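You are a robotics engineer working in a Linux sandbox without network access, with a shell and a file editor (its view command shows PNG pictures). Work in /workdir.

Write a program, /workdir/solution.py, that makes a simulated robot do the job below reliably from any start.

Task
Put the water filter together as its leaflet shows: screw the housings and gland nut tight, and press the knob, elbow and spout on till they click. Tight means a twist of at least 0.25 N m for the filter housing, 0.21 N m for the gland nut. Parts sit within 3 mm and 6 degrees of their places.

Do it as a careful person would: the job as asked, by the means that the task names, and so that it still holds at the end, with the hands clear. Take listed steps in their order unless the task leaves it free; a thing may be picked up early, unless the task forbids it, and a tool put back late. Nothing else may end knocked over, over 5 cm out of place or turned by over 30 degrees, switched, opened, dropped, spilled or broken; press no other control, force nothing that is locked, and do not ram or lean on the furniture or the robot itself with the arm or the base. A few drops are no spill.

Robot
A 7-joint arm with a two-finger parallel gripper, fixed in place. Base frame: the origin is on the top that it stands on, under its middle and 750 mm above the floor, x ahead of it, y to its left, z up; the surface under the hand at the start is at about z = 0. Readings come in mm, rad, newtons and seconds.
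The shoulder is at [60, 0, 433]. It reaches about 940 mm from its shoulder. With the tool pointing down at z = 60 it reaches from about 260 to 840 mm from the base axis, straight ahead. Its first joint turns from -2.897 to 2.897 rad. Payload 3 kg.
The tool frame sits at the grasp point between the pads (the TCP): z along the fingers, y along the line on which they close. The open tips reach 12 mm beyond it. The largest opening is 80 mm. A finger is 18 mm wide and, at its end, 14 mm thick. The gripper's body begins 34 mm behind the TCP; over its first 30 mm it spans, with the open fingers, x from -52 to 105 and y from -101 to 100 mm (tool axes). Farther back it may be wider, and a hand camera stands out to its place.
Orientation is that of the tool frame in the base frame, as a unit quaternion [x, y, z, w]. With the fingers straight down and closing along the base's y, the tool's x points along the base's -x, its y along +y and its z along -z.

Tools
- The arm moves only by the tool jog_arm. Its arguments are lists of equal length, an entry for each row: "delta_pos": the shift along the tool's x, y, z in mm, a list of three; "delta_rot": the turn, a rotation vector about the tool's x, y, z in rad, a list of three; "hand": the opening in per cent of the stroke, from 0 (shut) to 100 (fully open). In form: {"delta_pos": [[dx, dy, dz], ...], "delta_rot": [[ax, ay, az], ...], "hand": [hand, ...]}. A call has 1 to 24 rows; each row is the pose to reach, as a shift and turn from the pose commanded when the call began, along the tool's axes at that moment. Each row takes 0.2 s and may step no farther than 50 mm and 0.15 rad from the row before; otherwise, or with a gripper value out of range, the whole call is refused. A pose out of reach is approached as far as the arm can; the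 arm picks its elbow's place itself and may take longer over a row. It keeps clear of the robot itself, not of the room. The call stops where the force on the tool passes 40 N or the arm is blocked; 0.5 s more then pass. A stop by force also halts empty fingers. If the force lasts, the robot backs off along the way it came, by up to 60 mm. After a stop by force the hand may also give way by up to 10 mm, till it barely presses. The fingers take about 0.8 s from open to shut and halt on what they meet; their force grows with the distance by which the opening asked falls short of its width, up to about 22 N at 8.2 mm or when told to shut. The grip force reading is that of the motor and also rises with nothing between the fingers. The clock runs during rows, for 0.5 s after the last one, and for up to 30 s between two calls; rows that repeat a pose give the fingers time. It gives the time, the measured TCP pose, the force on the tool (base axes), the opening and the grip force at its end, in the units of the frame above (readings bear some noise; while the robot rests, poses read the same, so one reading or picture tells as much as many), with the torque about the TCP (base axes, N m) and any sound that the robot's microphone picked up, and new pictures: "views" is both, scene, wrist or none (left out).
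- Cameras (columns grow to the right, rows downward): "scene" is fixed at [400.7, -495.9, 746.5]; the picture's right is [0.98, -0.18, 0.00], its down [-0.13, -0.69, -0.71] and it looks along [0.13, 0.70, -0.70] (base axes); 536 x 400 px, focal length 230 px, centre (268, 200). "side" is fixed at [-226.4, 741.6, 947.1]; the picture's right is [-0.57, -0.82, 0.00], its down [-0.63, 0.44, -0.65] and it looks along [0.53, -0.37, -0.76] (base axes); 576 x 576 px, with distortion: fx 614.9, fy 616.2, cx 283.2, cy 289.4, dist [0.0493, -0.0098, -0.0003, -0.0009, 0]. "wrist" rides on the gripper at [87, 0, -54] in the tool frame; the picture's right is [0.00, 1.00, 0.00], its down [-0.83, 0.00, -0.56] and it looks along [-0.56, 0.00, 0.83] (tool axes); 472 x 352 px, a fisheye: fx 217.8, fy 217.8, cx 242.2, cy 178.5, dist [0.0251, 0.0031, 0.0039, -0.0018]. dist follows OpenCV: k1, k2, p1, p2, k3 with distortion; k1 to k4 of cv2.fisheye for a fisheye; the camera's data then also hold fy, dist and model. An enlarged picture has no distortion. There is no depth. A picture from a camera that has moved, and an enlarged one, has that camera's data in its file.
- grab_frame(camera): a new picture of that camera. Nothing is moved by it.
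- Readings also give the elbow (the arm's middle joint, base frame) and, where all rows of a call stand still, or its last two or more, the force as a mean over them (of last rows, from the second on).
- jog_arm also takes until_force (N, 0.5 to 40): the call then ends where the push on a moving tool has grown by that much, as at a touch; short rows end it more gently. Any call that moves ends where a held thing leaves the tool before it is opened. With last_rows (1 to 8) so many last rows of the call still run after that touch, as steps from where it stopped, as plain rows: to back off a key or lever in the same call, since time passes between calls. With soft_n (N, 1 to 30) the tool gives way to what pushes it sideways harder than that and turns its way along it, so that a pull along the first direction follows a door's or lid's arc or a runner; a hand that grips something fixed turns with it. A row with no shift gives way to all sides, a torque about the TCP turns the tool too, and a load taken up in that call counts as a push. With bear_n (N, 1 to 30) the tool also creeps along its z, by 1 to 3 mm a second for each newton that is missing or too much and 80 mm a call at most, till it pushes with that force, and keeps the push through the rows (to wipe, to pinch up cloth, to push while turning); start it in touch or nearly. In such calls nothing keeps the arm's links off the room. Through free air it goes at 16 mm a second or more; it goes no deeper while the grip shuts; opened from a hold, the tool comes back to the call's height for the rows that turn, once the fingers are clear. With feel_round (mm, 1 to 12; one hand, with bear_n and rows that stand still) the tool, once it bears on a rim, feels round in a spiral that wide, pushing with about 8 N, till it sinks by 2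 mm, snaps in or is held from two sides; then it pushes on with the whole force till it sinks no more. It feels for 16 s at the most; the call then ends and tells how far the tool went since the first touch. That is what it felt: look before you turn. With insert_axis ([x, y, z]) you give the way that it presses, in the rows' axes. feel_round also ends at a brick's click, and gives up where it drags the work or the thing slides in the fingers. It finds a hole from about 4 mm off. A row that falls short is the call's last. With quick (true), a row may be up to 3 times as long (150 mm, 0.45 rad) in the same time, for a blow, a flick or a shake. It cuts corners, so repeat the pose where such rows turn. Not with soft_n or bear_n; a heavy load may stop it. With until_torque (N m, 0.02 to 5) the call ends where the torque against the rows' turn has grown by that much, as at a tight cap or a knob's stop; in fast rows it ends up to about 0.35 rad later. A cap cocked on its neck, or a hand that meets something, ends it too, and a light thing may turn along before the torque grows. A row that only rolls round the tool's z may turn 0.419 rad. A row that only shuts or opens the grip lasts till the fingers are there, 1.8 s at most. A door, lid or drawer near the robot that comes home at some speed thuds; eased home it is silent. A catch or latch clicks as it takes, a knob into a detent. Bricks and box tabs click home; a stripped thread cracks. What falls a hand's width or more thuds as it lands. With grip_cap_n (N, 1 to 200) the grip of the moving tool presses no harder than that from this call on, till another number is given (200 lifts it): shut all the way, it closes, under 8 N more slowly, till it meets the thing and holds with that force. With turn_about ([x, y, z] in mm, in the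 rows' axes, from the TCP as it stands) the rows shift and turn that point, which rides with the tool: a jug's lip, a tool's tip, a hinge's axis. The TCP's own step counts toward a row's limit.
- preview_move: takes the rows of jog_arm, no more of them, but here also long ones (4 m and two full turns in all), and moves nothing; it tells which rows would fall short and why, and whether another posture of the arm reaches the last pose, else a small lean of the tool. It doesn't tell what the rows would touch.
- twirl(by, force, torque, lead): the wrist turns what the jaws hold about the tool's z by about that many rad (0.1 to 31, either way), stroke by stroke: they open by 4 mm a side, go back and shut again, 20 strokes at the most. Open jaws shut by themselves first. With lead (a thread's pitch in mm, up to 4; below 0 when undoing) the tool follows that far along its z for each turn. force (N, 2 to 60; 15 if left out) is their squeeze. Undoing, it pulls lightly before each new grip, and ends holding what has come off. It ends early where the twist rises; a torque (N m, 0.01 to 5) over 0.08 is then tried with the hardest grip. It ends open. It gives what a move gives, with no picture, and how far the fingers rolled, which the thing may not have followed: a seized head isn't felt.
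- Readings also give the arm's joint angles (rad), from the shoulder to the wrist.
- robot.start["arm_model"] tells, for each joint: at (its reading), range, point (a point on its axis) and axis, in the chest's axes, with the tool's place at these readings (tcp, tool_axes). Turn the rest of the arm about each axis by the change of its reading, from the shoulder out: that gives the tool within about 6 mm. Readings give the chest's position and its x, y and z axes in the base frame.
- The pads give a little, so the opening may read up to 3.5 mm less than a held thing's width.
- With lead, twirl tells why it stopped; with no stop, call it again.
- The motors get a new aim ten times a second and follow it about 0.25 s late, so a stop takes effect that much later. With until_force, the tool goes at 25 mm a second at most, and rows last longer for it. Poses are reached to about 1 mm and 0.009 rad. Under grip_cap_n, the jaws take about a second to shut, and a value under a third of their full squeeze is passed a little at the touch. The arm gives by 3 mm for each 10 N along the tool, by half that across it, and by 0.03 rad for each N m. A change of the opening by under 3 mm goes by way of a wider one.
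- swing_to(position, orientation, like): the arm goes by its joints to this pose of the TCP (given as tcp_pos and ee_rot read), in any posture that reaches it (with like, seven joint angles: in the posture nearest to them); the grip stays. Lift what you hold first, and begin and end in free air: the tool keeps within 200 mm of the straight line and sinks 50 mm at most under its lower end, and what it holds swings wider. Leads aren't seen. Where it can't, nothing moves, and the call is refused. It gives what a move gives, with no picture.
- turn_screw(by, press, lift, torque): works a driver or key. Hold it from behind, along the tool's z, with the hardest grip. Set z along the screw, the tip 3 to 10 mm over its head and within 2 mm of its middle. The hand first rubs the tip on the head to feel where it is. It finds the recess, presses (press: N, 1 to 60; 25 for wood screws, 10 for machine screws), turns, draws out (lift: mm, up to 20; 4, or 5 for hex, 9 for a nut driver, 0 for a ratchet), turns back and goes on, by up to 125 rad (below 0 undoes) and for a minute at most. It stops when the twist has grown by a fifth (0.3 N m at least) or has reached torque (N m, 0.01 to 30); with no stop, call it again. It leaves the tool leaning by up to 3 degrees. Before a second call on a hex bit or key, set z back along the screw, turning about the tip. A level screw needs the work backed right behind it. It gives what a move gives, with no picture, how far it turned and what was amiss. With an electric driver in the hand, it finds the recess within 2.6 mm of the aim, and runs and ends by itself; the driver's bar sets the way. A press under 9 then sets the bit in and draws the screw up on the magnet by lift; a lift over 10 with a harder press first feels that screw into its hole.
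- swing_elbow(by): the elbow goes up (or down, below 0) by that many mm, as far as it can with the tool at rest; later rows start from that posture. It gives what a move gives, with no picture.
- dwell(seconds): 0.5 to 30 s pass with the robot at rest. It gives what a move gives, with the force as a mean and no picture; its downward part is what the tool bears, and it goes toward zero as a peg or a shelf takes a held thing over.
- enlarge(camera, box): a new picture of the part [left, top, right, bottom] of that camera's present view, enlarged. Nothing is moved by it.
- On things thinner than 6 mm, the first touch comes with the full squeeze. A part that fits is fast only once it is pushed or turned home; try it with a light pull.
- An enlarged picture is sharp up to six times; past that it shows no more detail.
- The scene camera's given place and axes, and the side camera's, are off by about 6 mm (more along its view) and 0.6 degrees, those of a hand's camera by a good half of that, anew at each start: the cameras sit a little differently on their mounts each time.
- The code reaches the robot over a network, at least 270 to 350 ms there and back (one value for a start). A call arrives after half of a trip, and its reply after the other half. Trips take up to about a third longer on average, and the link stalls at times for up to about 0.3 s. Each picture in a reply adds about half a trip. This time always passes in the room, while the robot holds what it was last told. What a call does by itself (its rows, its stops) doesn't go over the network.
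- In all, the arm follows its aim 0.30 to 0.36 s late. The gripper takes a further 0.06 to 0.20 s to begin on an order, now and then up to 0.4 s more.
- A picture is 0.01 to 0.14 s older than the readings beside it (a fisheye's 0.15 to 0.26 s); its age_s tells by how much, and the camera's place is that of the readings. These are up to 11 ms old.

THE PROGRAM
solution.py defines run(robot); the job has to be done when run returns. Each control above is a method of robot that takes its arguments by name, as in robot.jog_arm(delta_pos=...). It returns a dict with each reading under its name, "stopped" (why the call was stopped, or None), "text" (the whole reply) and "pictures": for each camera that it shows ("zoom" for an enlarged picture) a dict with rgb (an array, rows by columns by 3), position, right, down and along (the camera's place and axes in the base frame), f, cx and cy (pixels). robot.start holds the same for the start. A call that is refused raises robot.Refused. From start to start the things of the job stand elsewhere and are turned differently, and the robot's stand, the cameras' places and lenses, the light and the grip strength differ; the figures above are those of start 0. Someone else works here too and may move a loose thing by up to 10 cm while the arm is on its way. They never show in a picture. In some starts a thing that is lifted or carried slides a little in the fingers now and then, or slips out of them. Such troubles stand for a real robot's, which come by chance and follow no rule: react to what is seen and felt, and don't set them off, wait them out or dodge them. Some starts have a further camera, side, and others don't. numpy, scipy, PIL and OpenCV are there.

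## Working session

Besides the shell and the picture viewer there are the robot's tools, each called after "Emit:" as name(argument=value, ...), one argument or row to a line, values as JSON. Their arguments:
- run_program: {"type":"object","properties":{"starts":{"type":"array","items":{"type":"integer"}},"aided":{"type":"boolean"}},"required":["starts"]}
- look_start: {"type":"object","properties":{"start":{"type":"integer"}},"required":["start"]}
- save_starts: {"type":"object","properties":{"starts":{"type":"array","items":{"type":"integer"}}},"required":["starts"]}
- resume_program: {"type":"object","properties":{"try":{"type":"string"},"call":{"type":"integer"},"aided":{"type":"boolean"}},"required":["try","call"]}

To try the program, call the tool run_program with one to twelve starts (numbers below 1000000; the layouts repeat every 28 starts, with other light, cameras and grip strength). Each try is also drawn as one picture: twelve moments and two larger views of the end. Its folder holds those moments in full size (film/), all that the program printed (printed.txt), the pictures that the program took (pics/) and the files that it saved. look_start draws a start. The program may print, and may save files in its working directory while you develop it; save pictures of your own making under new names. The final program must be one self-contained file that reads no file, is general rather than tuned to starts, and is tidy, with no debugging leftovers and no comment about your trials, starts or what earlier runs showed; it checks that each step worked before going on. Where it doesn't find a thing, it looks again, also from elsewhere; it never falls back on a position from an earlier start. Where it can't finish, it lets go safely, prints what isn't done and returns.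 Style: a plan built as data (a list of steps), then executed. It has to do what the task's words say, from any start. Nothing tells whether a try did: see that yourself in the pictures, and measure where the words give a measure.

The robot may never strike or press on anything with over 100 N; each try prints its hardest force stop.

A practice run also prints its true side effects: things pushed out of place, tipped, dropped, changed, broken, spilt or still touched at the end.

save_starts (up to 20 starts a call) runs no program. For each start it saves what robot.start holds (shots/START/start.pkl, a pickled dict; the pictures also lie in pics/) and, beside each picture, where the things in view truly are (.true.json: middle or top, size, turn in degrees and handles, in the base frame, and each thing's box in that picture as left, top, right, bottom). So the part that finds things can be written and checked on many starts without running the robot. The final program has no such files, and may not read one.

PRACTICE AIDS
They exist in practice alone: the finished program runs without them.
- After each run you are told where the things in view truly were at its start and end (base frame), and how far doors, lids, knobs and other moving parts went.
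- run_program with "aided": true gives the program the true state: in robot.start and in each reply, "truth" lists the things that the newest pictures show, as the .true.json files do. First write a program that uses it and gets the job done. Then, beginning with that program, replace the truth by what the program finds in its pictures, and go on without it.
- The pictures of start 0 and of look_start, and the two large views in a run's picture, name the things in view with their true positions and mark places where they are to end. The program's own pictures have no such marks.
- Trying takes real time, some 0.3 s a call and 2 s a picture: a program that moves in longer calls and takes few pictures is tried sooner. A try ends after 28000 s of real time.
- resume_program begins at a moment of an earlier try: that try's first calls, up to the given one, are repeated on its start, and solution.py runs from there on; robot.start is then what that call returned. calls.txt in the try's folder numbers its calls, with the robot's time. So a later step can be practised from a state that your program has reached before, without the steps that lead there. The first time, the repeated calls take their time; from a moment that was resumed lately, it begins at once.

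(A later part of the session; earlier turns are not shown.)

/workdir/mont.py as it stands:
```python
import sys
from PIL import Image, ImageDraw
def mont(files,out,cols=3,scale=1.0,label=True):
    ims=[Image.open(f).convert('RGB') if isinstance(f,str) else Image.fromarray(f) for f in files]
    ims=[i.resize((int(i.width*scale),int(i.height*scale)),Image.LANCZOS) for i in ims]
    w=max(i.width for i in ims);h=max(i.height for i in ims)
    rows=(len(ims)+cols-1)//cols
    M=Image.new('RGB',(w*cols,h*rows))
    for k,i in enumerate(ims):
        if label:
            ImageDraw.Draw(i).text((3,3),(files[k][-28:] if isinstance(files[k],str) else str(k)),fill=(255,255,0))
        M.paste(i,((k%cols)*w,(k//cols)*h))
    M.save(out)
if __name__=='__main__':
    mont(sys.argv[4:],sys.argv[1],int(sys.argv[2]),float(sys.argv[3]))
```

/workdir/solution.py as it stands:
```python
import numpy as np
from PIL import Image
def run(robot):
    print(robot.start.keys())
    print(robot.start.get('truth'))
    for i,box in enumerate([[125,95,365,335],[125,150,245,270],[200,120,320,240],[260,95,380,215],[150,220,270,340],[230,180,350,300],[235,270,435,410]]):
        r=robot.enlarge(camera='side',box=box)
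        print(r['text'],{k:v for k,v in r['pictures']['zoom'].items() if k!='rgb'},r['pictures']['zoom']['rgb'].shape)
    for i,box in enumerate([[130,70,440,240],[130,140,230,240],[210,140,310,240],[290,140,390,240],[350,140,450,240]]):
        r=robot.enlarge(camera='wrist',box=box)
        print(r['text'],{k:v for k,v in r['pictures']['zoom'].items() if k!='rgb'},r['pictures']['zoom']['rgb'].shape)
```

View /workdir/tmp/a.png

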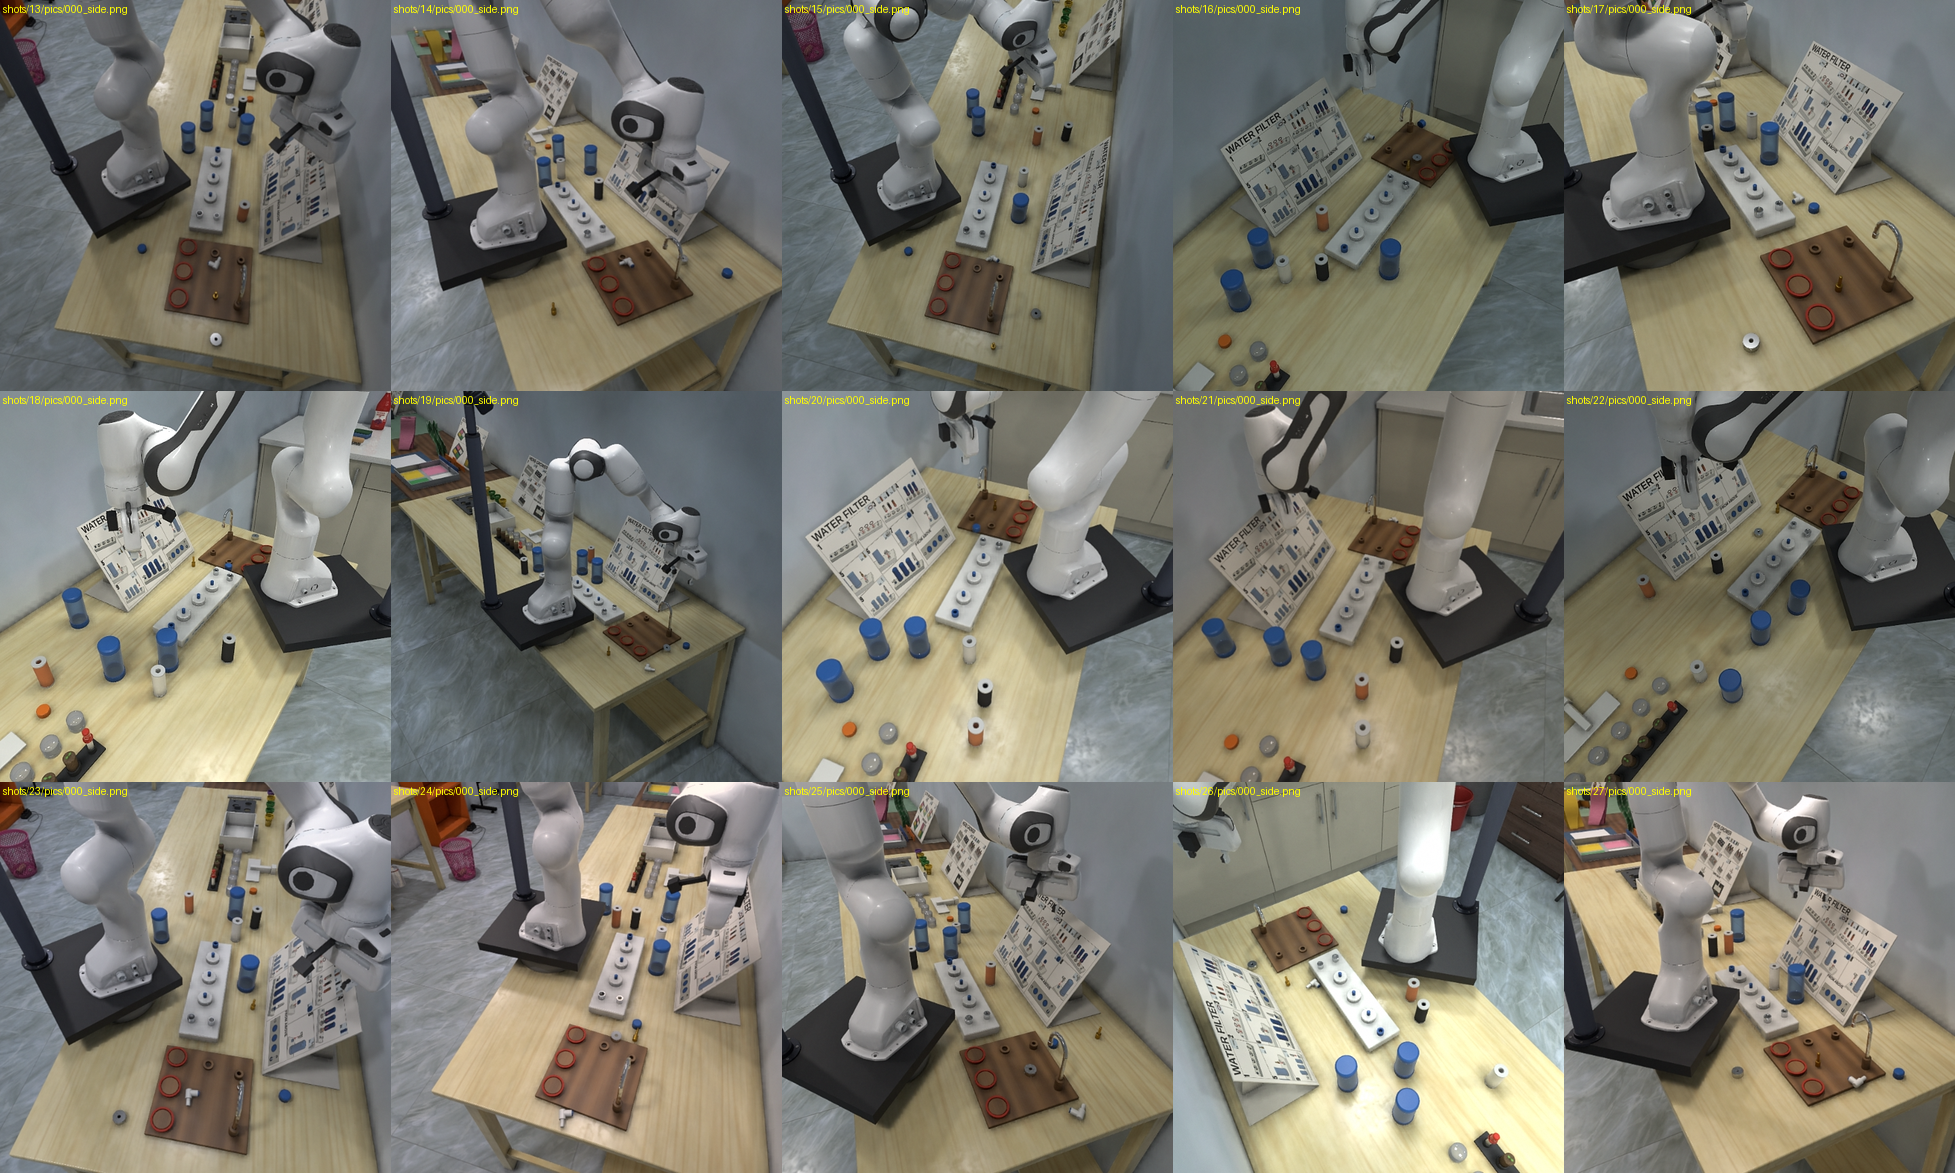

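View /workdir/tmp/b.png

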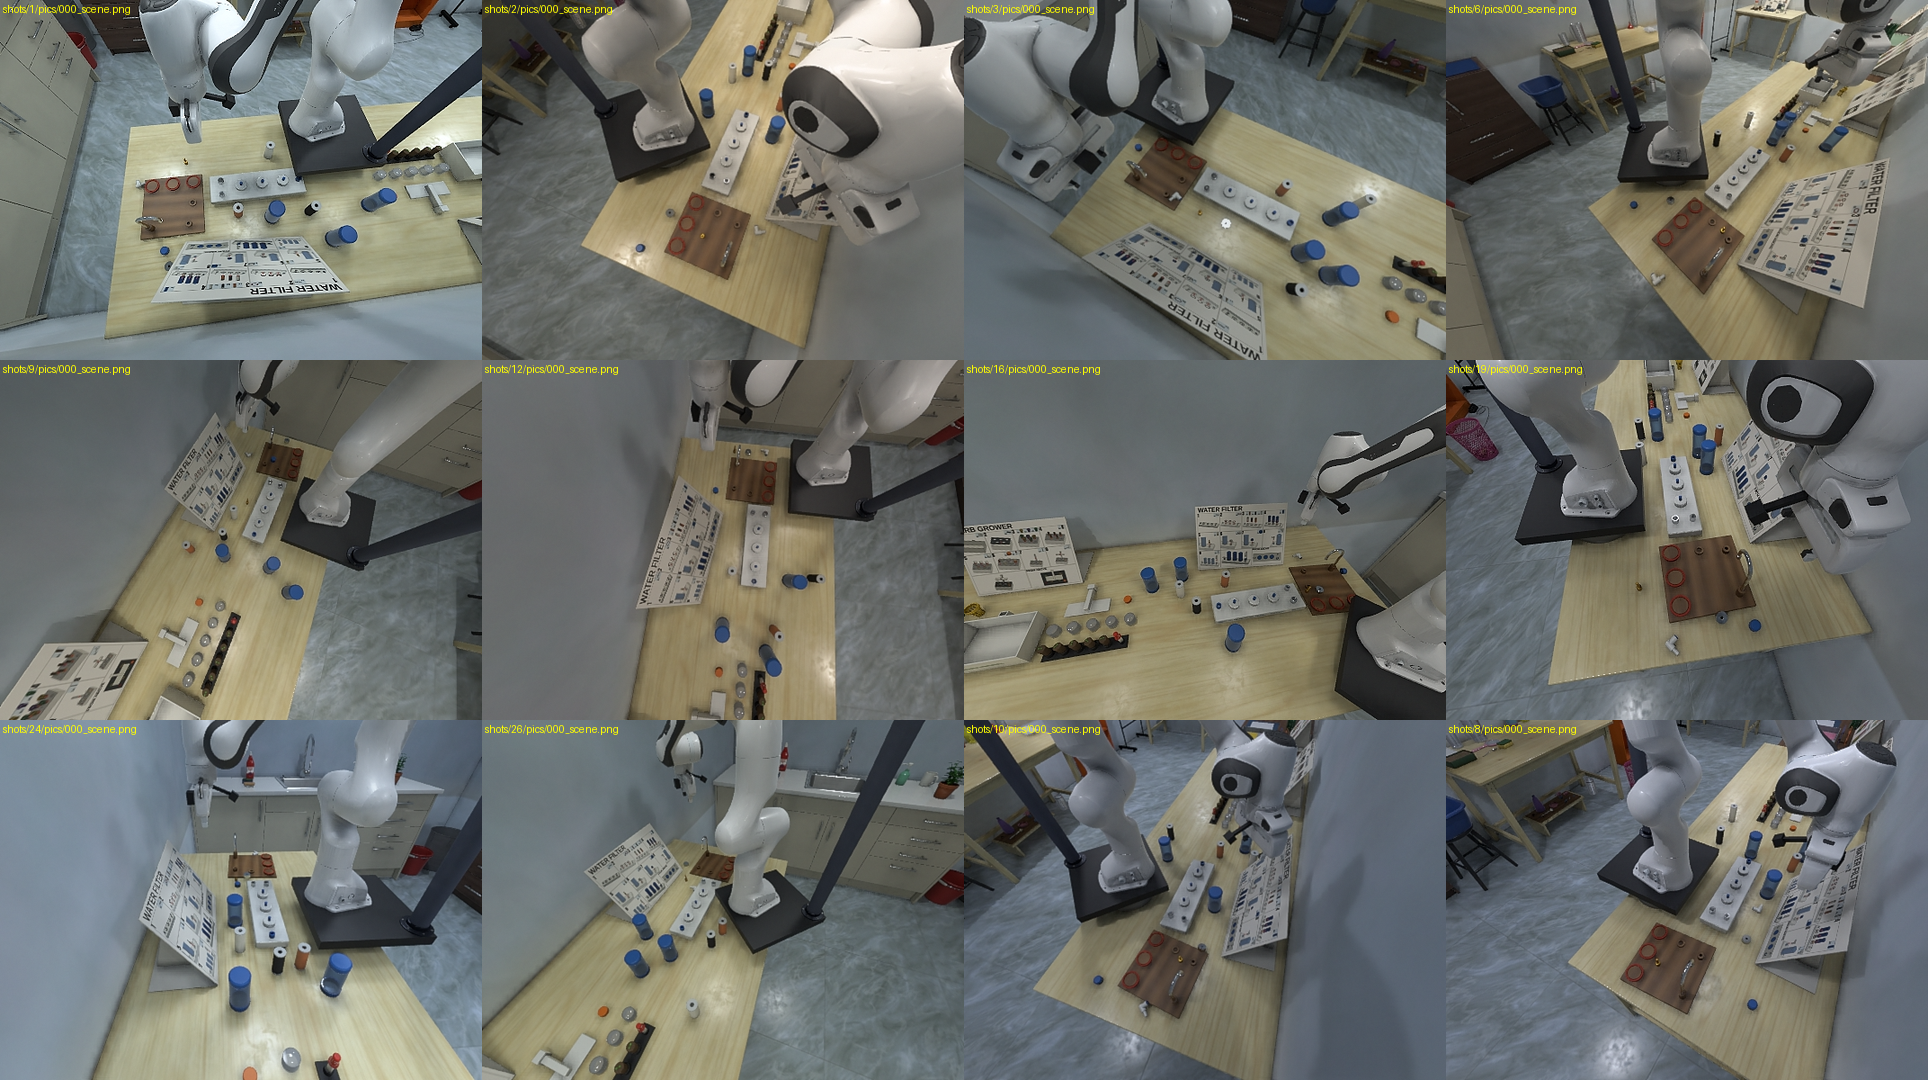

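```bash
cd /workdir; mkdir -p dev
cat > dev/core.py <<'E'
import math, pickle, time
import numpy as np, cv2
from scipy.spatial.transform import Rotation as Rot
def unit(v):
    v=np.asarray(v,float); return v/np.linalg.norm(v)
def down(yaw):
    c,s=math.cos(yaw),math.sin(yaw)
    return np.array([[c,-s,0],[s,c,0],[0,0,1.]])@np.diag([-1.,1,-1])
def rv(v): return Rot.from_rotvec(v).as_matrix()
class Arm:
    def __init__(s,robot):
        s.r=robot; s.take(robot.start); s.hand=min(100,robot.start['finger_gap']/0.8); s.cp,s.cR=s.p.copy(),s.R.copy(); s.log=[]
    def take(s,r):
        s.last=r; s.p=np.array(r['tcp_pos'],float); s.R=Rot.from_quat(r['ee_rot']).as_matrix(); s.q=np.array(r['joint angles'])
        return r
    def sync(s): s.cp,s.cR=s.p.copy(),s.R.copy()
    def go(s,p=None,R=None,hand=None,step=45,rstep=0.14,hold=0,**kw):
        p=s.cp if p is None else np.array(p,float); R=s.cR if R is None else R
        if hand is not None: s.hand=hand
        while True:
            d=s.cR.T@(p-s.cp); w=Rot.from_matrix(s.cR.T@R).as_rotvec()
            n=max(1,math.ceil(max(np.linalg.norm(d)/step,np.linalg.norm(w)/rstep)))
            m=min(n,24-hold)
            fr=[(i+1)/n for i in range(m)]+([1.0]*hold if m==n else [])
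            r=s.take(s.r.jog_arm(delta_pos=[(d*f).tolist() for f in fr],delta_rot=[(w*f).tolist() for f in fr],hand=[s.hand]*len(fr),**kw))
            s.cp=s.cp+s.cR@d*fr[-1]; s.cR=s.cR@rv(w*fr[-1])
            if r['stopped'] or any(k in kw for k in('bear_n','soft_n')): s.sync(); return r
            if m==n: return r
    def show(s,tag=''):
        r=s.last
        extra=[l for l in r['text'].split('\n') if l.split(':')[0] not in('time_s','tcp_pos','ee_rot','wrist_force','moment','finger_gap','grasp_force','joint angles','elbow','chest position','chest axes')]
        print(tag,'t',r['time_s'],'p',r['tcp_pos'],'err',np.round(s.p-s.cp,1),np.round(Rot.from_matrix(s.cR.T@s.R).as_rotvec(),3),'F',r['wrist_force'],'M',r['moment'],'gap',r['finger_gap'],r['grasp_force'],'q',r['joint angles'],'|',r['stopped'],'|',extra)
    def zoom(s,P,half=40,cam='wrist',pic=None):
        if pic is None:
            if cam=='wrist': pic=dict(s.r.start['pictures']['wrist']); pic['position']=s.p+s.R@[87,0,-54]; pic['right']=s.R@[0,1,0]; pic['down']=s.R@unit([-.8273,0,-.5617]); pic['along']=s.R@unit([-.5617,0,.8273])
            else: pic=s.r.start['pictures'][cam]
        u,v=project(pic,np.array([P],float))[0]
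        H,W=pic['rgb'].shape[:2]
        u=min(max(u,half),W-half); v=min(max(v,half),H-half)
        z=s.r.enlarge(camera=cam,box=[int(u-half),int(v-half),int(u+half),int(v+half)])['pictures']['zoom']
        s.log.append((z,s.p.copy(),s.R.copy())); return z
def project(pic,P):
    A=np.array([pic['right'],pic['down'],pic['along']],float)
    c=(P-np.array(pic['position'],float))@A.T
    f=pic['f']; fy=pic.get('fy',f)
    if pic.get('model')=='fisheye':
        r=np.hypot(c[...,0],c[...,1])+1e-9; t=np.arctan2(r,c[...,2]); k=pic['dist']
        td=t*(1+k[0]*t**2+k[1]*t**4+k[2]*t**6+k[3]*t**8)
        x,y=c[...,0]/r*td,c[...,1]/r*td
    else:
        x,y=c[...,0]/c[...,2],c[...,1]/c[...,2]
        if 'dist' in pic:
            k1,k2,p1,p2,k3=pic['dist']; r2=x*x+y*y; g=1+k1*r2+k2*r2**2+k3*r2**3
            x,y=x*g+2*p1*x*y+p2*(r2+2*x*x),y*g+p1*(r2+2*y*y)+2*p2*x*y
    return np.stack([pic['cx']+f*x,pic['cy']+fy*y],-1)
def truth(r,name): return [t for t in r.get('truth',[]) if name in t['name']]
E
cat > dev/e1.py <<'E'
def run(robot):
    a=Arm(robot); a.show('start')
    T={t['name']:np.array(t['centre']) for t in robot.start['truth']}
    a.go(a.p+[0,0,60]); a.show()
    def look(P,d,yaw,pitch,half):
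        # camera axis aimed at P from distance d, pitch = angle of the camera's axis from straight down
        R=down(yaw)@rv([0,math.radians(34.2-pitch),0])
        al=R@unit([-.5617,0,.8273])
        p=np.array(P)-al*d-R@[87,0,-54]
        a.go([p[0],p[1],max(a.cp[2],p[2],260)],R); a.go(p,R); a.show('look')
        a.zoom(P,half)
        a.go([p[0],p[1],max(p[2],260)],R)
    B=T['filter base']
    def bp(u,v,z): return np.array([B[0]+v,B[1]-u,z])
    for P,h in [(bp(-150,0,45),40),(bp(0,0,45),40),(bp(150,0,45),50)]:
        look(P,230,0,34,h)
    look(T['inlet elbow'],230,0,34,40)
    look(T['valve knob'],260,0,34,40)
    look(T['valve spindle'],230,-1,34,40)
    look(T['seal ring'],230,-0.5,34,40)
    a.go(views='both')
    pickle.dump(a.log,open('log.pkl','wb'))
E
cat dev/core.py dev/e1.py > solution.py
```

```text
(no output)
```

Emit:
run_program(
  starts=[17],
  aided=true,
)

```text
start 17: the program ran to its end; ended at 40 s after 30 calls; force stops 0; side effects: none; picture: runs/004_start17/film.png
truly, at the start (base frame, mm): seal ring middle [229.0, -215.0, 20.0], turned -91.0 degrees; white cartridge middle [403.0, 311.0, 43.0], turned 110.0 degrees; seal ring middle [228.0, -295.0, 20.0], turned -91.0 degrees; black cartridge middle [244.0, 292.0, 43.0], turned 92.0 degrees; seal ring middle [227.0, -375.0, 20.0], turned -91.0 degrees; orange cartridge middle [128.0, 360.0, 43.0], turned -87.0 degrees; valve spindle middle [298.0, -334.0, 32.0], turned 104.0 degrees; filter housing middle [390.0, 161.0, 60.0], turned 59.0 degrees; filter housing middle [264.0, 370.0, 60.0], turned 11.0 degrees; filter housing middle [352.0, 402.0, 60.0], turned 60.0 degrees; gland nut middle [90.0, -359.0, 7.0], turned 140.0 degrees; valve knob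 middle [391.0, -94.0, 10.0], turned -86.0 degrees; swivel spout middle [392.0, -339.0, 86.0], turned 179.0 degrees; inlet elbow middle [370.0, -36.0, 8.0], turned 7.0 degrees; filter base middle [265.0, 60.0, 32.0], turned -90.0 degrees; water filter leaflet middle [577.0, 141.0, 133.0], turned -92.0 degrees
truly, at the end (base frame, mm): seal ring middle [229.0, -215.0, 20.0], turned -91.0 degrees; white cartridge middle [403.0, 311.0, 43.0], turned 110.0 degrees; seal ring middle [228.0, -295.0, 20.0], turned -91.0 degrees; black cartridge middle [244.0, 292.0, 43.0], turned 92.0 degrees; seal ring middle [227.0, -375.0, 20.0], turned -91.0 degrees; orange cartridge middle [128.0, 360.0, 43.0], turned -87.0 degrees; valve spindle middle [298.0, -334.0, 32.0], turned 104.0 degrees; filter housing middle [390.0, 161.0, 60.0], turned 59.0 degrees; filter housing middle [264.0, 370.0, 60.0], turned 11.0 degrees; filter housing middle [352.0, 402.0, 60.0], turned 60.0 degrees; gland nut middle [90.0, -359.0, 7.0], turned 140.0 degrees; valve knob middle [391.0, -94.0, 10.0], turned -86.0 degrees; swivel spout middle [392.0, -339.0, 86.0], turned 179.0 degrees; inlet elbow middle [370.0, -36.0, 8.0], turned 7.0 degrees
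756, 0.806] | None | []
 t 1.2 p [309.5, 269.4, 386.5] err [-0.3 -0.9 -0.2] [0. 0. 0.] F [-0.5, -0.3, 0.0] M [0.01, -0.02, 0.0] gap 80.1 0.0 q [0.775, -0.508, 0.049, 2.698, 0.028, 0.951, 0.799] | None | ["joints allow a turn about the tool's z of: [1.745, -5.236]"]
look t 5.4 p [224.2, 210.6, 276.7] err [ 0.9  0.6 95.3] [ 0.    -0.001  0.   ] F [0.0, -0.6, 0.7] M [0.0, 0.0, 0.01] gap 80.1 0.2 q [1.721, -1.033, -1.103, 3.032, -1.047, 1.086, 1.609] | None | ["out of reach, approached as far as the arm can: row 3 (row 3: the arm would meet the robot's body; short by 12.0 mm and 0.0 rad)", "joints allow a turn about the tool's z of: [0.349, 0.0]"]
look t 10.2 p [223.7, 138.6, 354.2] err [  0.4  78.6 172.8] [0.    0.001 0.   ] F [0.0, -0.3, 0.0] M [-0.04, -0.03, 0.02] gap 80.1 0.1 q [1.649, -1.723, -0.942, 3.033, -0.956, 1.787, 1.559] | None | ['out of reach, approached as far as the arm can: row 1 (row 1: joint 2, 4 at its end (1 is at the shoulder); short by 37.0 mm and 0.0 rad)', "joints allow a turn about the tool's z of: [0.0, -0.349]"]
look t 15.2 p [228.1, -12.5, 434.7] err [  4.8  77.5 253.3] [0.    0.001 0.   ] F [-1.0, -0.2, -0.2] M [-0.01, -0.01, 0.02] gap 80.1 0.1 q [0.812, -1.691, -0.536, 2.944, -0.555, 1.862, 0.707] | None | ["out of reach, approached as far as the arm can: row 1 (row 1: the arm would meet the robot's body; short by 38.0 mm and 0.0 rad)", "joints allow a turn about the tool's z of: [2.269, 0.0]"]
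look t 20.1 p [331.9, 41.5, 392.1] err [  3.6  77.5 247.7] [0.002 0.005 0.   ] F [-0.3, -0.2, 0.0] M [-0.02, 0.01, 0.0] gap 80.1 0.1 q [0.922, -1.134, -0.726, 2.869, -0.661, 1.353, 0.735] | None | ["joints allow a turn about the tool's z of: [2.269, -4.712]"]
look t 24.8 p [337.2, -15.9, 421.1] err [  4.7  78.1 249.8] [0.002 0.005 0.   ] F [0.6, 0.6, 0.1] M [-0.02, 0.0, -0.01] gap 80.1 0.1 q [0.864, -1.239, -0.757, 2.787, -0.707, 1.511, 0.623] | None | ["joints allow a turn about the tool's z of: [2.269, -4.538]"]
look t 30.8 p [278.0, -221.8, 420.1] err [  2.5  77.1 251.7] [ 0.004 -0.001  0.002] F [-0.6, -1.0, 0.4] M [-0.01, -0.02, 0.01] gap 80.1 0.2 q [0.361, -1.321, -0.908, 2.693, -0.867, 1.613, 1.014] | None | ["joints allow a turn about the tool's z of: [2.793, -4.887]"]
look t 36.2 p [193.0, -279.7, 409.0] err [  2.6  75.3 252.6] [ 0.003 -0.     0.001] F [0.7, -0.7, 0.1] M [-0.01, -0.02, -0.02] gap 80.1 0.0 q [0.086, -1.414, -0.951, 2.707, -0.942, 1.674, 0.234] | None | ["joints allow a turn about the tool's z of: [3.665, -4.014]"]
```

```bash
cd /workdir; cat > dev/kin.py <<'E'
DH=[(0,333,0),(0,0,-1),(0,316,1),(82.5,0,1),(-82.5,384,-1),(0,0,1),(88,0,1)]
QLO=np.array([-2.862,-1.728,-2.862,0.105,-2.862,-0.576,-3.648]); QHI=np.array([2.862,1.728,2.862,3.037,2.862,3.124,2.077])
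def frames(q):
    q=np.asarray(q,float); t=q*[1,1,1,-1,1,-1,1]+[0,0,0,0,0,math.pi,0]
    T=np.broadcast_to(np.eye(4),q.shape[:-1]+(4,4)).copy(); T[...,0,3]=60; T[...,2,3]=100; out=[]
    for i,(a,d,al) in enumerate(DH):
        c,s=np.cos(t[...,i]),np.sin(t[...,i]); ca=1-abs(al)
        M=np.zeros_like(T); M[...,0,0]=c; M[...,0,1]=-s; M[...,0,3]=a
        M[...,1,0]=s*ca; M[...,1,1]=c*ca; M[...,1,2]=-al; M[...,1,3]=-al*d
        M[...,2,0]=s*al; M[...,2,1]=c*al; M[...,2,2]=ca; M[...,2,3]=ca*d; M[...,3,3]=1
        T=T@M; out.append(T)
    E=np.diag([-1.,-1,1,1]); E[2,3]=207
    out.append(T@E); return np.stack(out,-3)
E
cat dev/core.py dev/kin.py > tmp/lib.py; cd tmp; python3 - <<'E'
from lib import *
for s in range(0,28,3):
    d=pickle.load(open(f'../shots/{s}/start.pkl','rb'))
    F=frames(d['joint angles']); R=Rot.from_quat(d['ee_rot']).as_matrix()
    F2=frames(d['arm_model']['at'])
    print(np.round(F[-1,:3,3]-d['tcp_pos'],1),np.round(Rot.from_matrix(R.T@F[-1,:3,:3]).as_rotvec(),4),np.round(F[3,:3,3]-d['elbow'],1),np.round(F2[-1,:3,3]-d['tcp_pos'],1), np.round(F2[4,:3,3]-d['arm_model']['point'][4],1))
    w=d['pictures']['wrist']; print('   ',np.round(R.T@(w['position']-d['tcp_pos']),1),np.round(R.T@w['along'],4),w['f'],w['cx'],w['cy'],w['dist'])
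for q,p in [([1.721, -1.033, -1.103, 3.032, -1.047, 1.086, 1.609],[224.2, 210.6, 276.7]),([1.649, -1.723, -0.942, 3.033, -0.956, 1.787, 1.559],[223.7, 138.6, 354.2]),([0.086, -1.414, -0.951, 2.707, -0.942, 1.674, 0.234],[193.0, -279.7, 409.0])]:
    print(frames(q)[-1,:3,3]-p)
E
cd ..; python3 - <<'E'
from PIL import Image
ims=[Image.open(f'/workdir/shots/{s}/pics/000_side.png').resize((1152,1152),Image.BICUBIC) for s in (5,11)]
M=Image.new('RGB',(2304,1152)); M.paste(ims[0],(0,0)); M.paste(ims[1],(1152,0)); M.save('/workdir/tmp/a.png')
E
```

```text
[ 0.5 -0.6  0.6] [-0.0007 -0.0012  0.0012] [-0.   1.   1.3] [-0.  -0.1  0. ] [ -0.    0.  432.9]
    [ 86.9  -0.2 -53.5] [-5.617e-01  2.000e-04  8.273e-01] 217.8 242.2 178.5 [ 0.0251  0.0031  0.0039 -0.0018]
[ 0.6 -0.2  0.4] [ 0.0006 -0.0004 -0.    ] [-1.   1.5 -0.2] [0.1 0.1 0.1] [  0.   -0.  432.9]
    [ 87.    0.3 -53.5] [-5.623e-01 -2.000e-04  8.269e-01] 217.8 242.2 178.5 [ 0.0251  0.0031  0.0039 -0.0018]
[-0.2  0.3 -0.1] [0.     0.0004 0.    ] [ 2.8 -1.4 -0.2] [ 0.   0.1 -0.1] [  0.   0. 433.]
    [ 86.5   0.5 -53.4] [-0.5623  0.0012  0.827 ] 217.8 242.2 178.5 [ 0.0251  0.0031  0.0039 -0.0018]
[0.5 0.1 0.2] [ 0.0008 -0.0004 -0.0007] [-0.2 -1.5  0.2] [-0. -0.  0.] [-0.000e+00  1.000e-01  4.329e+02]
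    [ 87.    0.3 -53.6] [-5.624e-01  4.000e-04  8.268e-01] 217.8 242.2 178.5 [ 0.0251  0.0031  0.0039 -0.0018]
[ 0.6 -0.1  0.4] [-0.0007 -0.0014  0.0008] [ 2.2  1.3 -1.2] [ 0.  -0.3 -0. ] [  0.  -0. 433.]
    [ 86.6  -0.8 -53.4] [-0.5624  0.0013  0.8269] 217.8 242.2 178.5 [ 0.0251  0.0031  0.0039 -0.0018]
[0.3 0.1 0.4] [-0.0006 -0.0016 -0.0001] [-1.  -0.5 -0.6] [-0.1  0.1 -0. ] [  0.   0. 433.]
    [ 86.2   0.  -53.4] [-5.628e-01 -7.000e-04  8.266e-01] 217.8 242.2 178.5 [ 0.0251  0.0031  0.0039 -0.0018]
[-0.4 -0.5 -0.4] [-0.0008  0.0006  0.0022] [ 2.1 -5.  -1.1] [-0.3 -0.1 -0.3] [ -0.    0.  432.9]
    [ 86.5  -0.1 -53.3] [-5.612e-01  3.000e-04  8.277e-01] 217.8 242.2 178.5 [ 0.0251  0.0031  0.0039 -0.0018]
[-0.2 -0.2 -0.1] [-0.0005  0.0001  0.0015] [ 0.1 -0.2  0.6] [ 0.  -0.   0.2] [ -0.  -0. 433.]
    [ 86.9   0.3 -53.5] [-5.612e-01 -3.000e-04  8.277e-01] 217.8 242.2 178.5 [ 0.0251  0.0031  0.0039 -0.0018]
[ 0.2 -0.1  0.4] [-0.0007 -0.0011  0.0013] [ 1.6 -1.5 -1.1] [-0.1 -0.2  0. ] [ -0.  -0. 433.]
    [ 87.    0.5 -53.4] [-0.5628 -0.0016  0.8266] 217.8 242.2 178.5 [ 0.0251  0.0031  0.0039 -0.0018]
[-0.2 -0.3  0.2] [-0.0007  0.0001  0.0023] [-0.1  1.3 -2. ] [0.2 0.1 0.2] [  0.  -0. 433.]
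    [ 86.8  -0.6 -53.6] [-5.628e-01  6.000e-04  8.266e-01] 217.8 242.2 178.5 [ 0.0251  0.0031  0.0039 -0.0018]
[-0.10526971  0.00519313  0.16424105]
[ 0.03003117 -0.10104775  0.18002741]
[-0.03260261  0.09092248  0.13792088]
```

View /workdir/tmp/a.png

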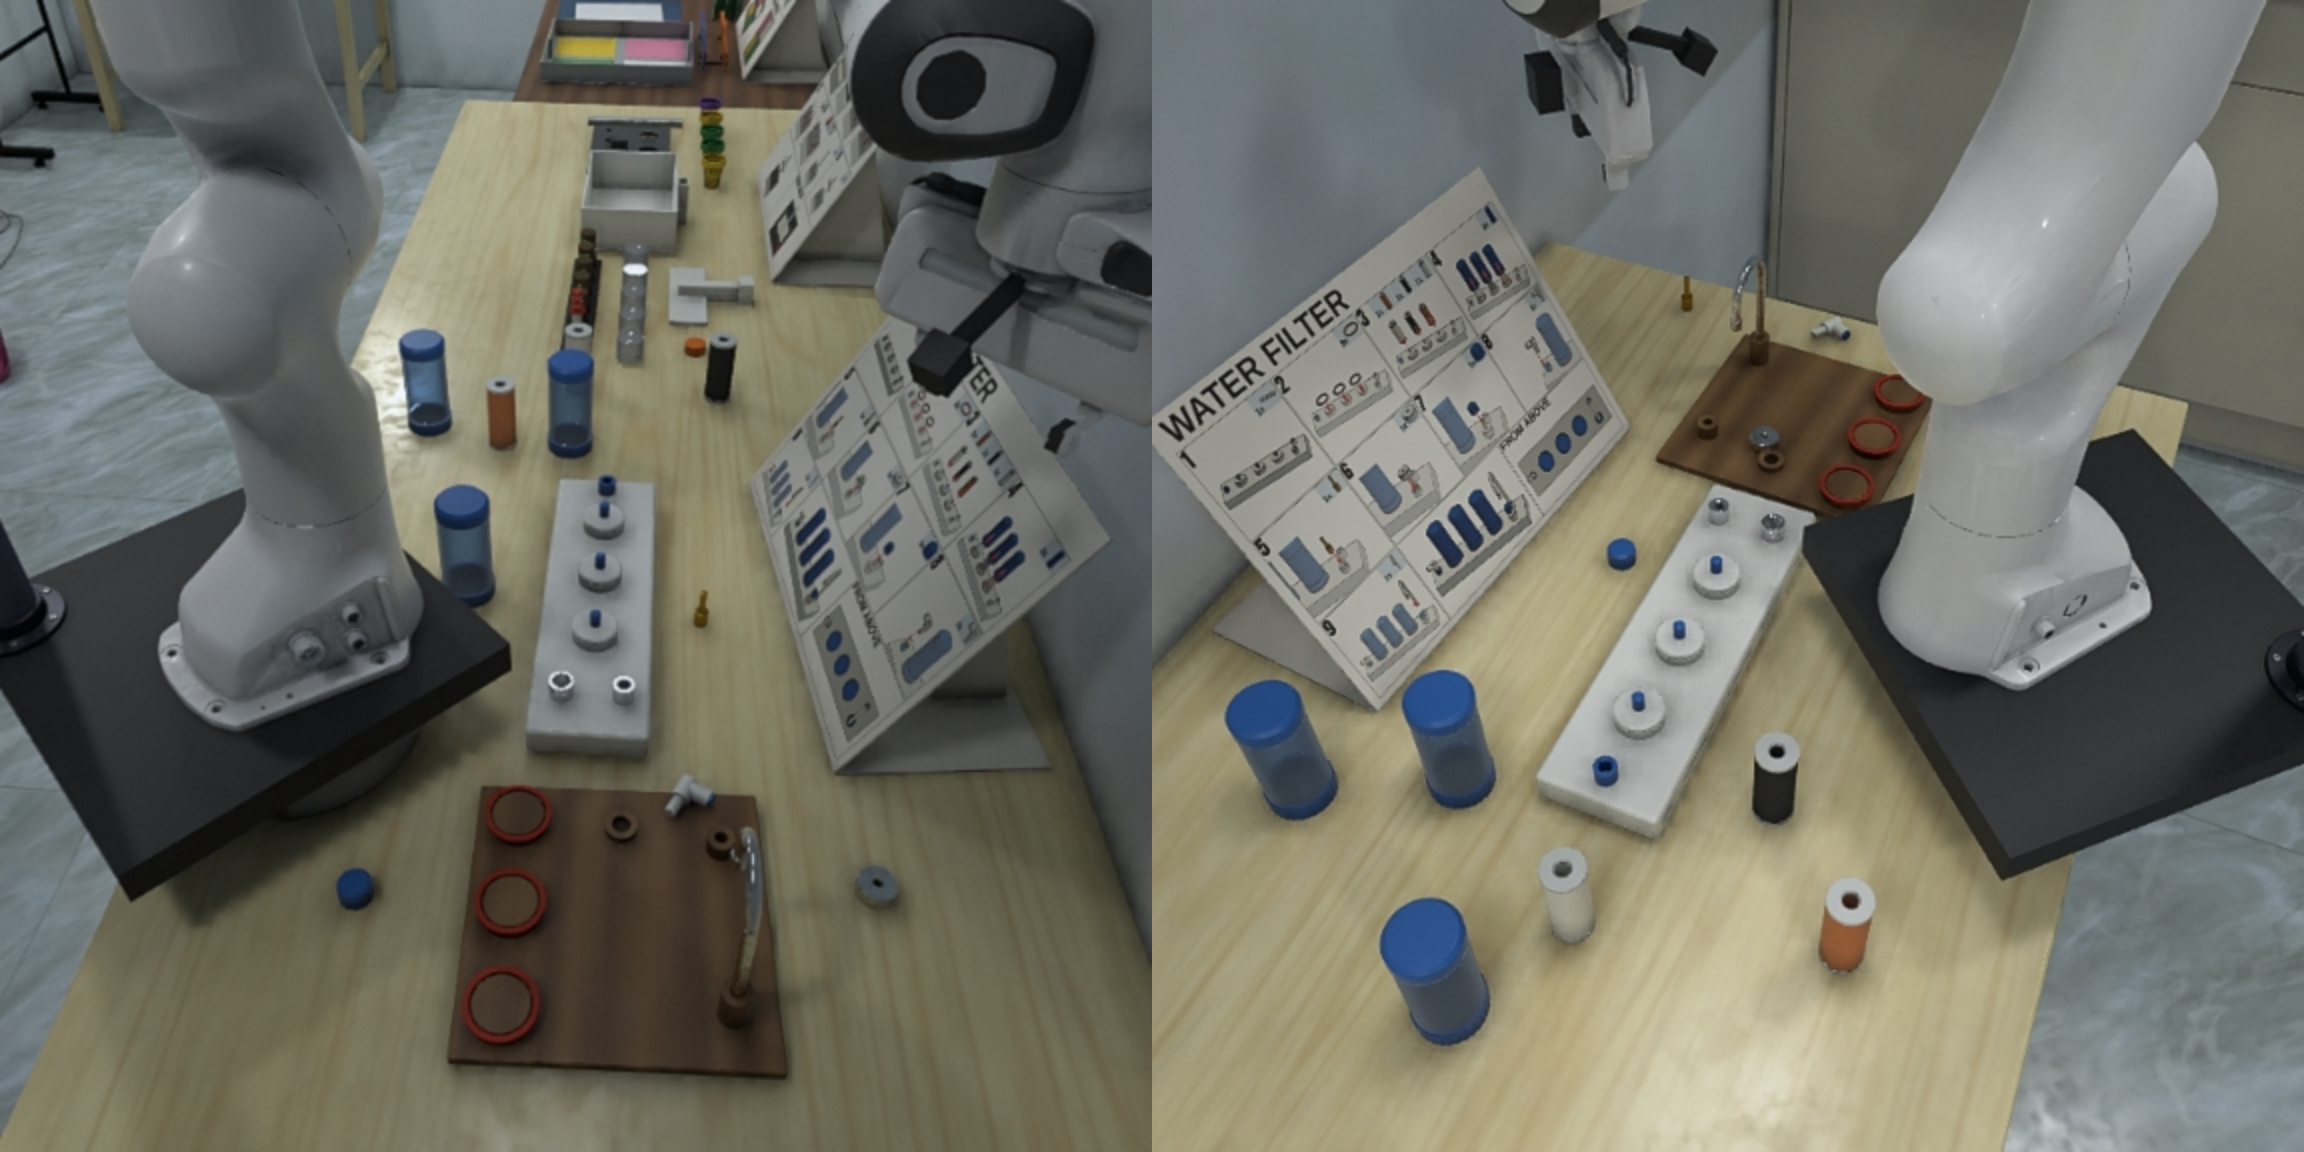

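```bash
cd /workdir; cat >> dev/core.py <<'E'
def rays(pic,uv):
    uv=np.asarray(uv,float); f=pic['f']; x=(uv[...,0]-pic['cx'])/f; y=(uv[...,1]-pic['cy'])/pic.get('fy',f)
    if pic.get('model')=='fisheye':
        td=np.hypot(x,y)+1e-9; t=td.copy(); k=pic['dist']
        for _ in range(6): t=td/(1+k[0]*t**2+k[1]*t**4+k[2]*t**6+k[3]*t**8)
        c=np.stack([x/td*np.sin(t),y/td*np.sin(t),np.cos(t)],-1)
    else:
        if 'dist' in pic:
            k1,k2,p1,p2,k3=pic['dist']; x0,y0=x,y
            for _ in range(6):
                r2=x*x+y*y; g=1+k1*r2+k2*r2**2+k3*r2**3
                x,y=(x0-2*p1*x*y-p2*(r2+2*x*x))/g,(y0-p1*(r2+2*y*y)-2*p2*x*y)/g
        c=np.stack([x,y,np.ones_like(x)],-1); c/=np.linalg.norm(c,axis=-1,keepdims=True)
    return c@np.array([pic['right'],pic['down'],pic['along']],float)
def onplane(pic,uv,z):
    d=rays(pic,uv); o=np.array(pic['position'],float); return o+d*((z-o[2])/d[...,2])[...,None]
E
cat dev/core.py dev/kin.py > tmp/lib.py; cd tmp; python3 - <<'E'
from lib import *
np.set_printoptions(precision=0,suppress=True)
p5=pickle.load(open('../shots/5/start.pkl','rb'))['pictures']['side']
p11=pickle.load(open('../shots/11/start.pkl','rb'))['pictures']['side']
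print(onplane(p5,np.array([(510,645),(128,878),(20,610)])/2,100), onplane(p5,np.array([(510,670),(131,902)])/2,75),onplane(p5,np.array([(510,670),(131,902)])/2,70))
print(onplane(p11,(np.array([(1803,537),(2003,857),(2133,431)])-[1152,0])/2,100))
print('leaflet',onplane(p5,np.array([(836,772),(1049,768),(750,480)])/2,0),onplane(p5,np.array([(1110,538)])/2,265))
print('table',onplane(p5,np.array([(1152,968),(1030,640),(0,1120),(467,101),(350,360)])/2,0))
print('table11',onplane(p11,(np.array([(1543,243),(2186,403),(2005,1150),(1152,643)])-[1152,0])/2,0))
print('board',onplane(p5,np.array([(483,787),(757,796),(786,1072),(449,1059)])/2,10))
print('base',onplane(p5,np.array([(560,480),(654,483),(646,738),(528,735)])/2,32))
import json
for s in (1,2): print([t for c in('scene','side','wrist') for t in json.load(open(f'../shots/{s}/pics/000_{c}.true.json'))['things'] if 'board' in t['name']][:1])
# rectified top view of plate plane
def ortho(pic,z,x0,x1,y0,y1,res):
    X,Y=np.meshgrid(np.arange(x1,x0,-res),np.arange(y1,y0,-res),indexing='ij')
    uv=project(pic,np.stack([X,Y,np.full(X.shape,z,float)],-1)).astype(np.float32)
    return cv2.remap(pic['rgb'],uv[...,0],uv[...,1],cv2.INTER_LINEAR)
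import sys; sys.path.insert(0,'..')
from mont import mont
ims=[]
for s,c in [(2,'side'),(4,'side'),(1,'scene'),(3,'scene'),(12,'scene'),(10,'side')]:
    im=ortho(pickle.load(open(f'../shots/{s}/start.pkl','rb'))['pictures'][c],100,-300,300,-300,300,1.0)
    for k in range(0,600,100): im[k]=[255,255,0]; im[:,k]=[255,255,0]
    ims.append(im)
mont(ims,'a.png',3,1)
E
```

```text
[[ 140. -137.  100.]
 [-197. -140.  100.]
 [-158.  174.  100.]] [[ 136. -141.   75.]
 [-202. -141.   75.]] [[ 139. -138.   70.]
 [-202. -137.   70.]]
[[ 152. -128.  100.]
 [ 149.  210.  100.]
 [-200. -138.  100.]]
leaflet [[ 319. -366.    0.]
 [ 465. -482.    0.]
 [ 577.  -32.    0.]] [[ 432. -457.  265.]]
table [[ 356. -628.    0.]
 [ 591. -387.    0.]
 [-329. -182.    0.]
 [1087. 1213.    0.]
 [ 362.  502.    0.]]
table11 [[ 206. -809.    0.]
 [-371. -241.    0.]
 [ 216.  359.    0.]
 [ 721. -309.    0.]]
board [[  70. -184.   10.]
 [ 241. -342.   10.]
 [  87. -506.   10.]
 [ -84. -350.   10.]]
base [[ 380.   80.   32.]
 [ 457.    8.   32.]
 [ 200. -248.   32.]
 [ 124. -179.   32.]]
[{'name': 'filter parts board', 'centre': [620.0, 252.0, 22.0], 'size': [230.0, 235.0, 44.0], 'yaw': 0.0, 'tilt': 0, 'foot_top_z': [0.0, 44.0], 'box': [156, 193, 228, 267]}]
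[{'name': 'filter parts board', 'centre': [23.0, -405.0, 22.0], 'size': [230.0, 235.0, 44.0], 'yaw': -135.0, 'tilt': 0, 'foot_top_z': [0.0, 44.0], 'box': [202, 213, 299, 311]}]
```

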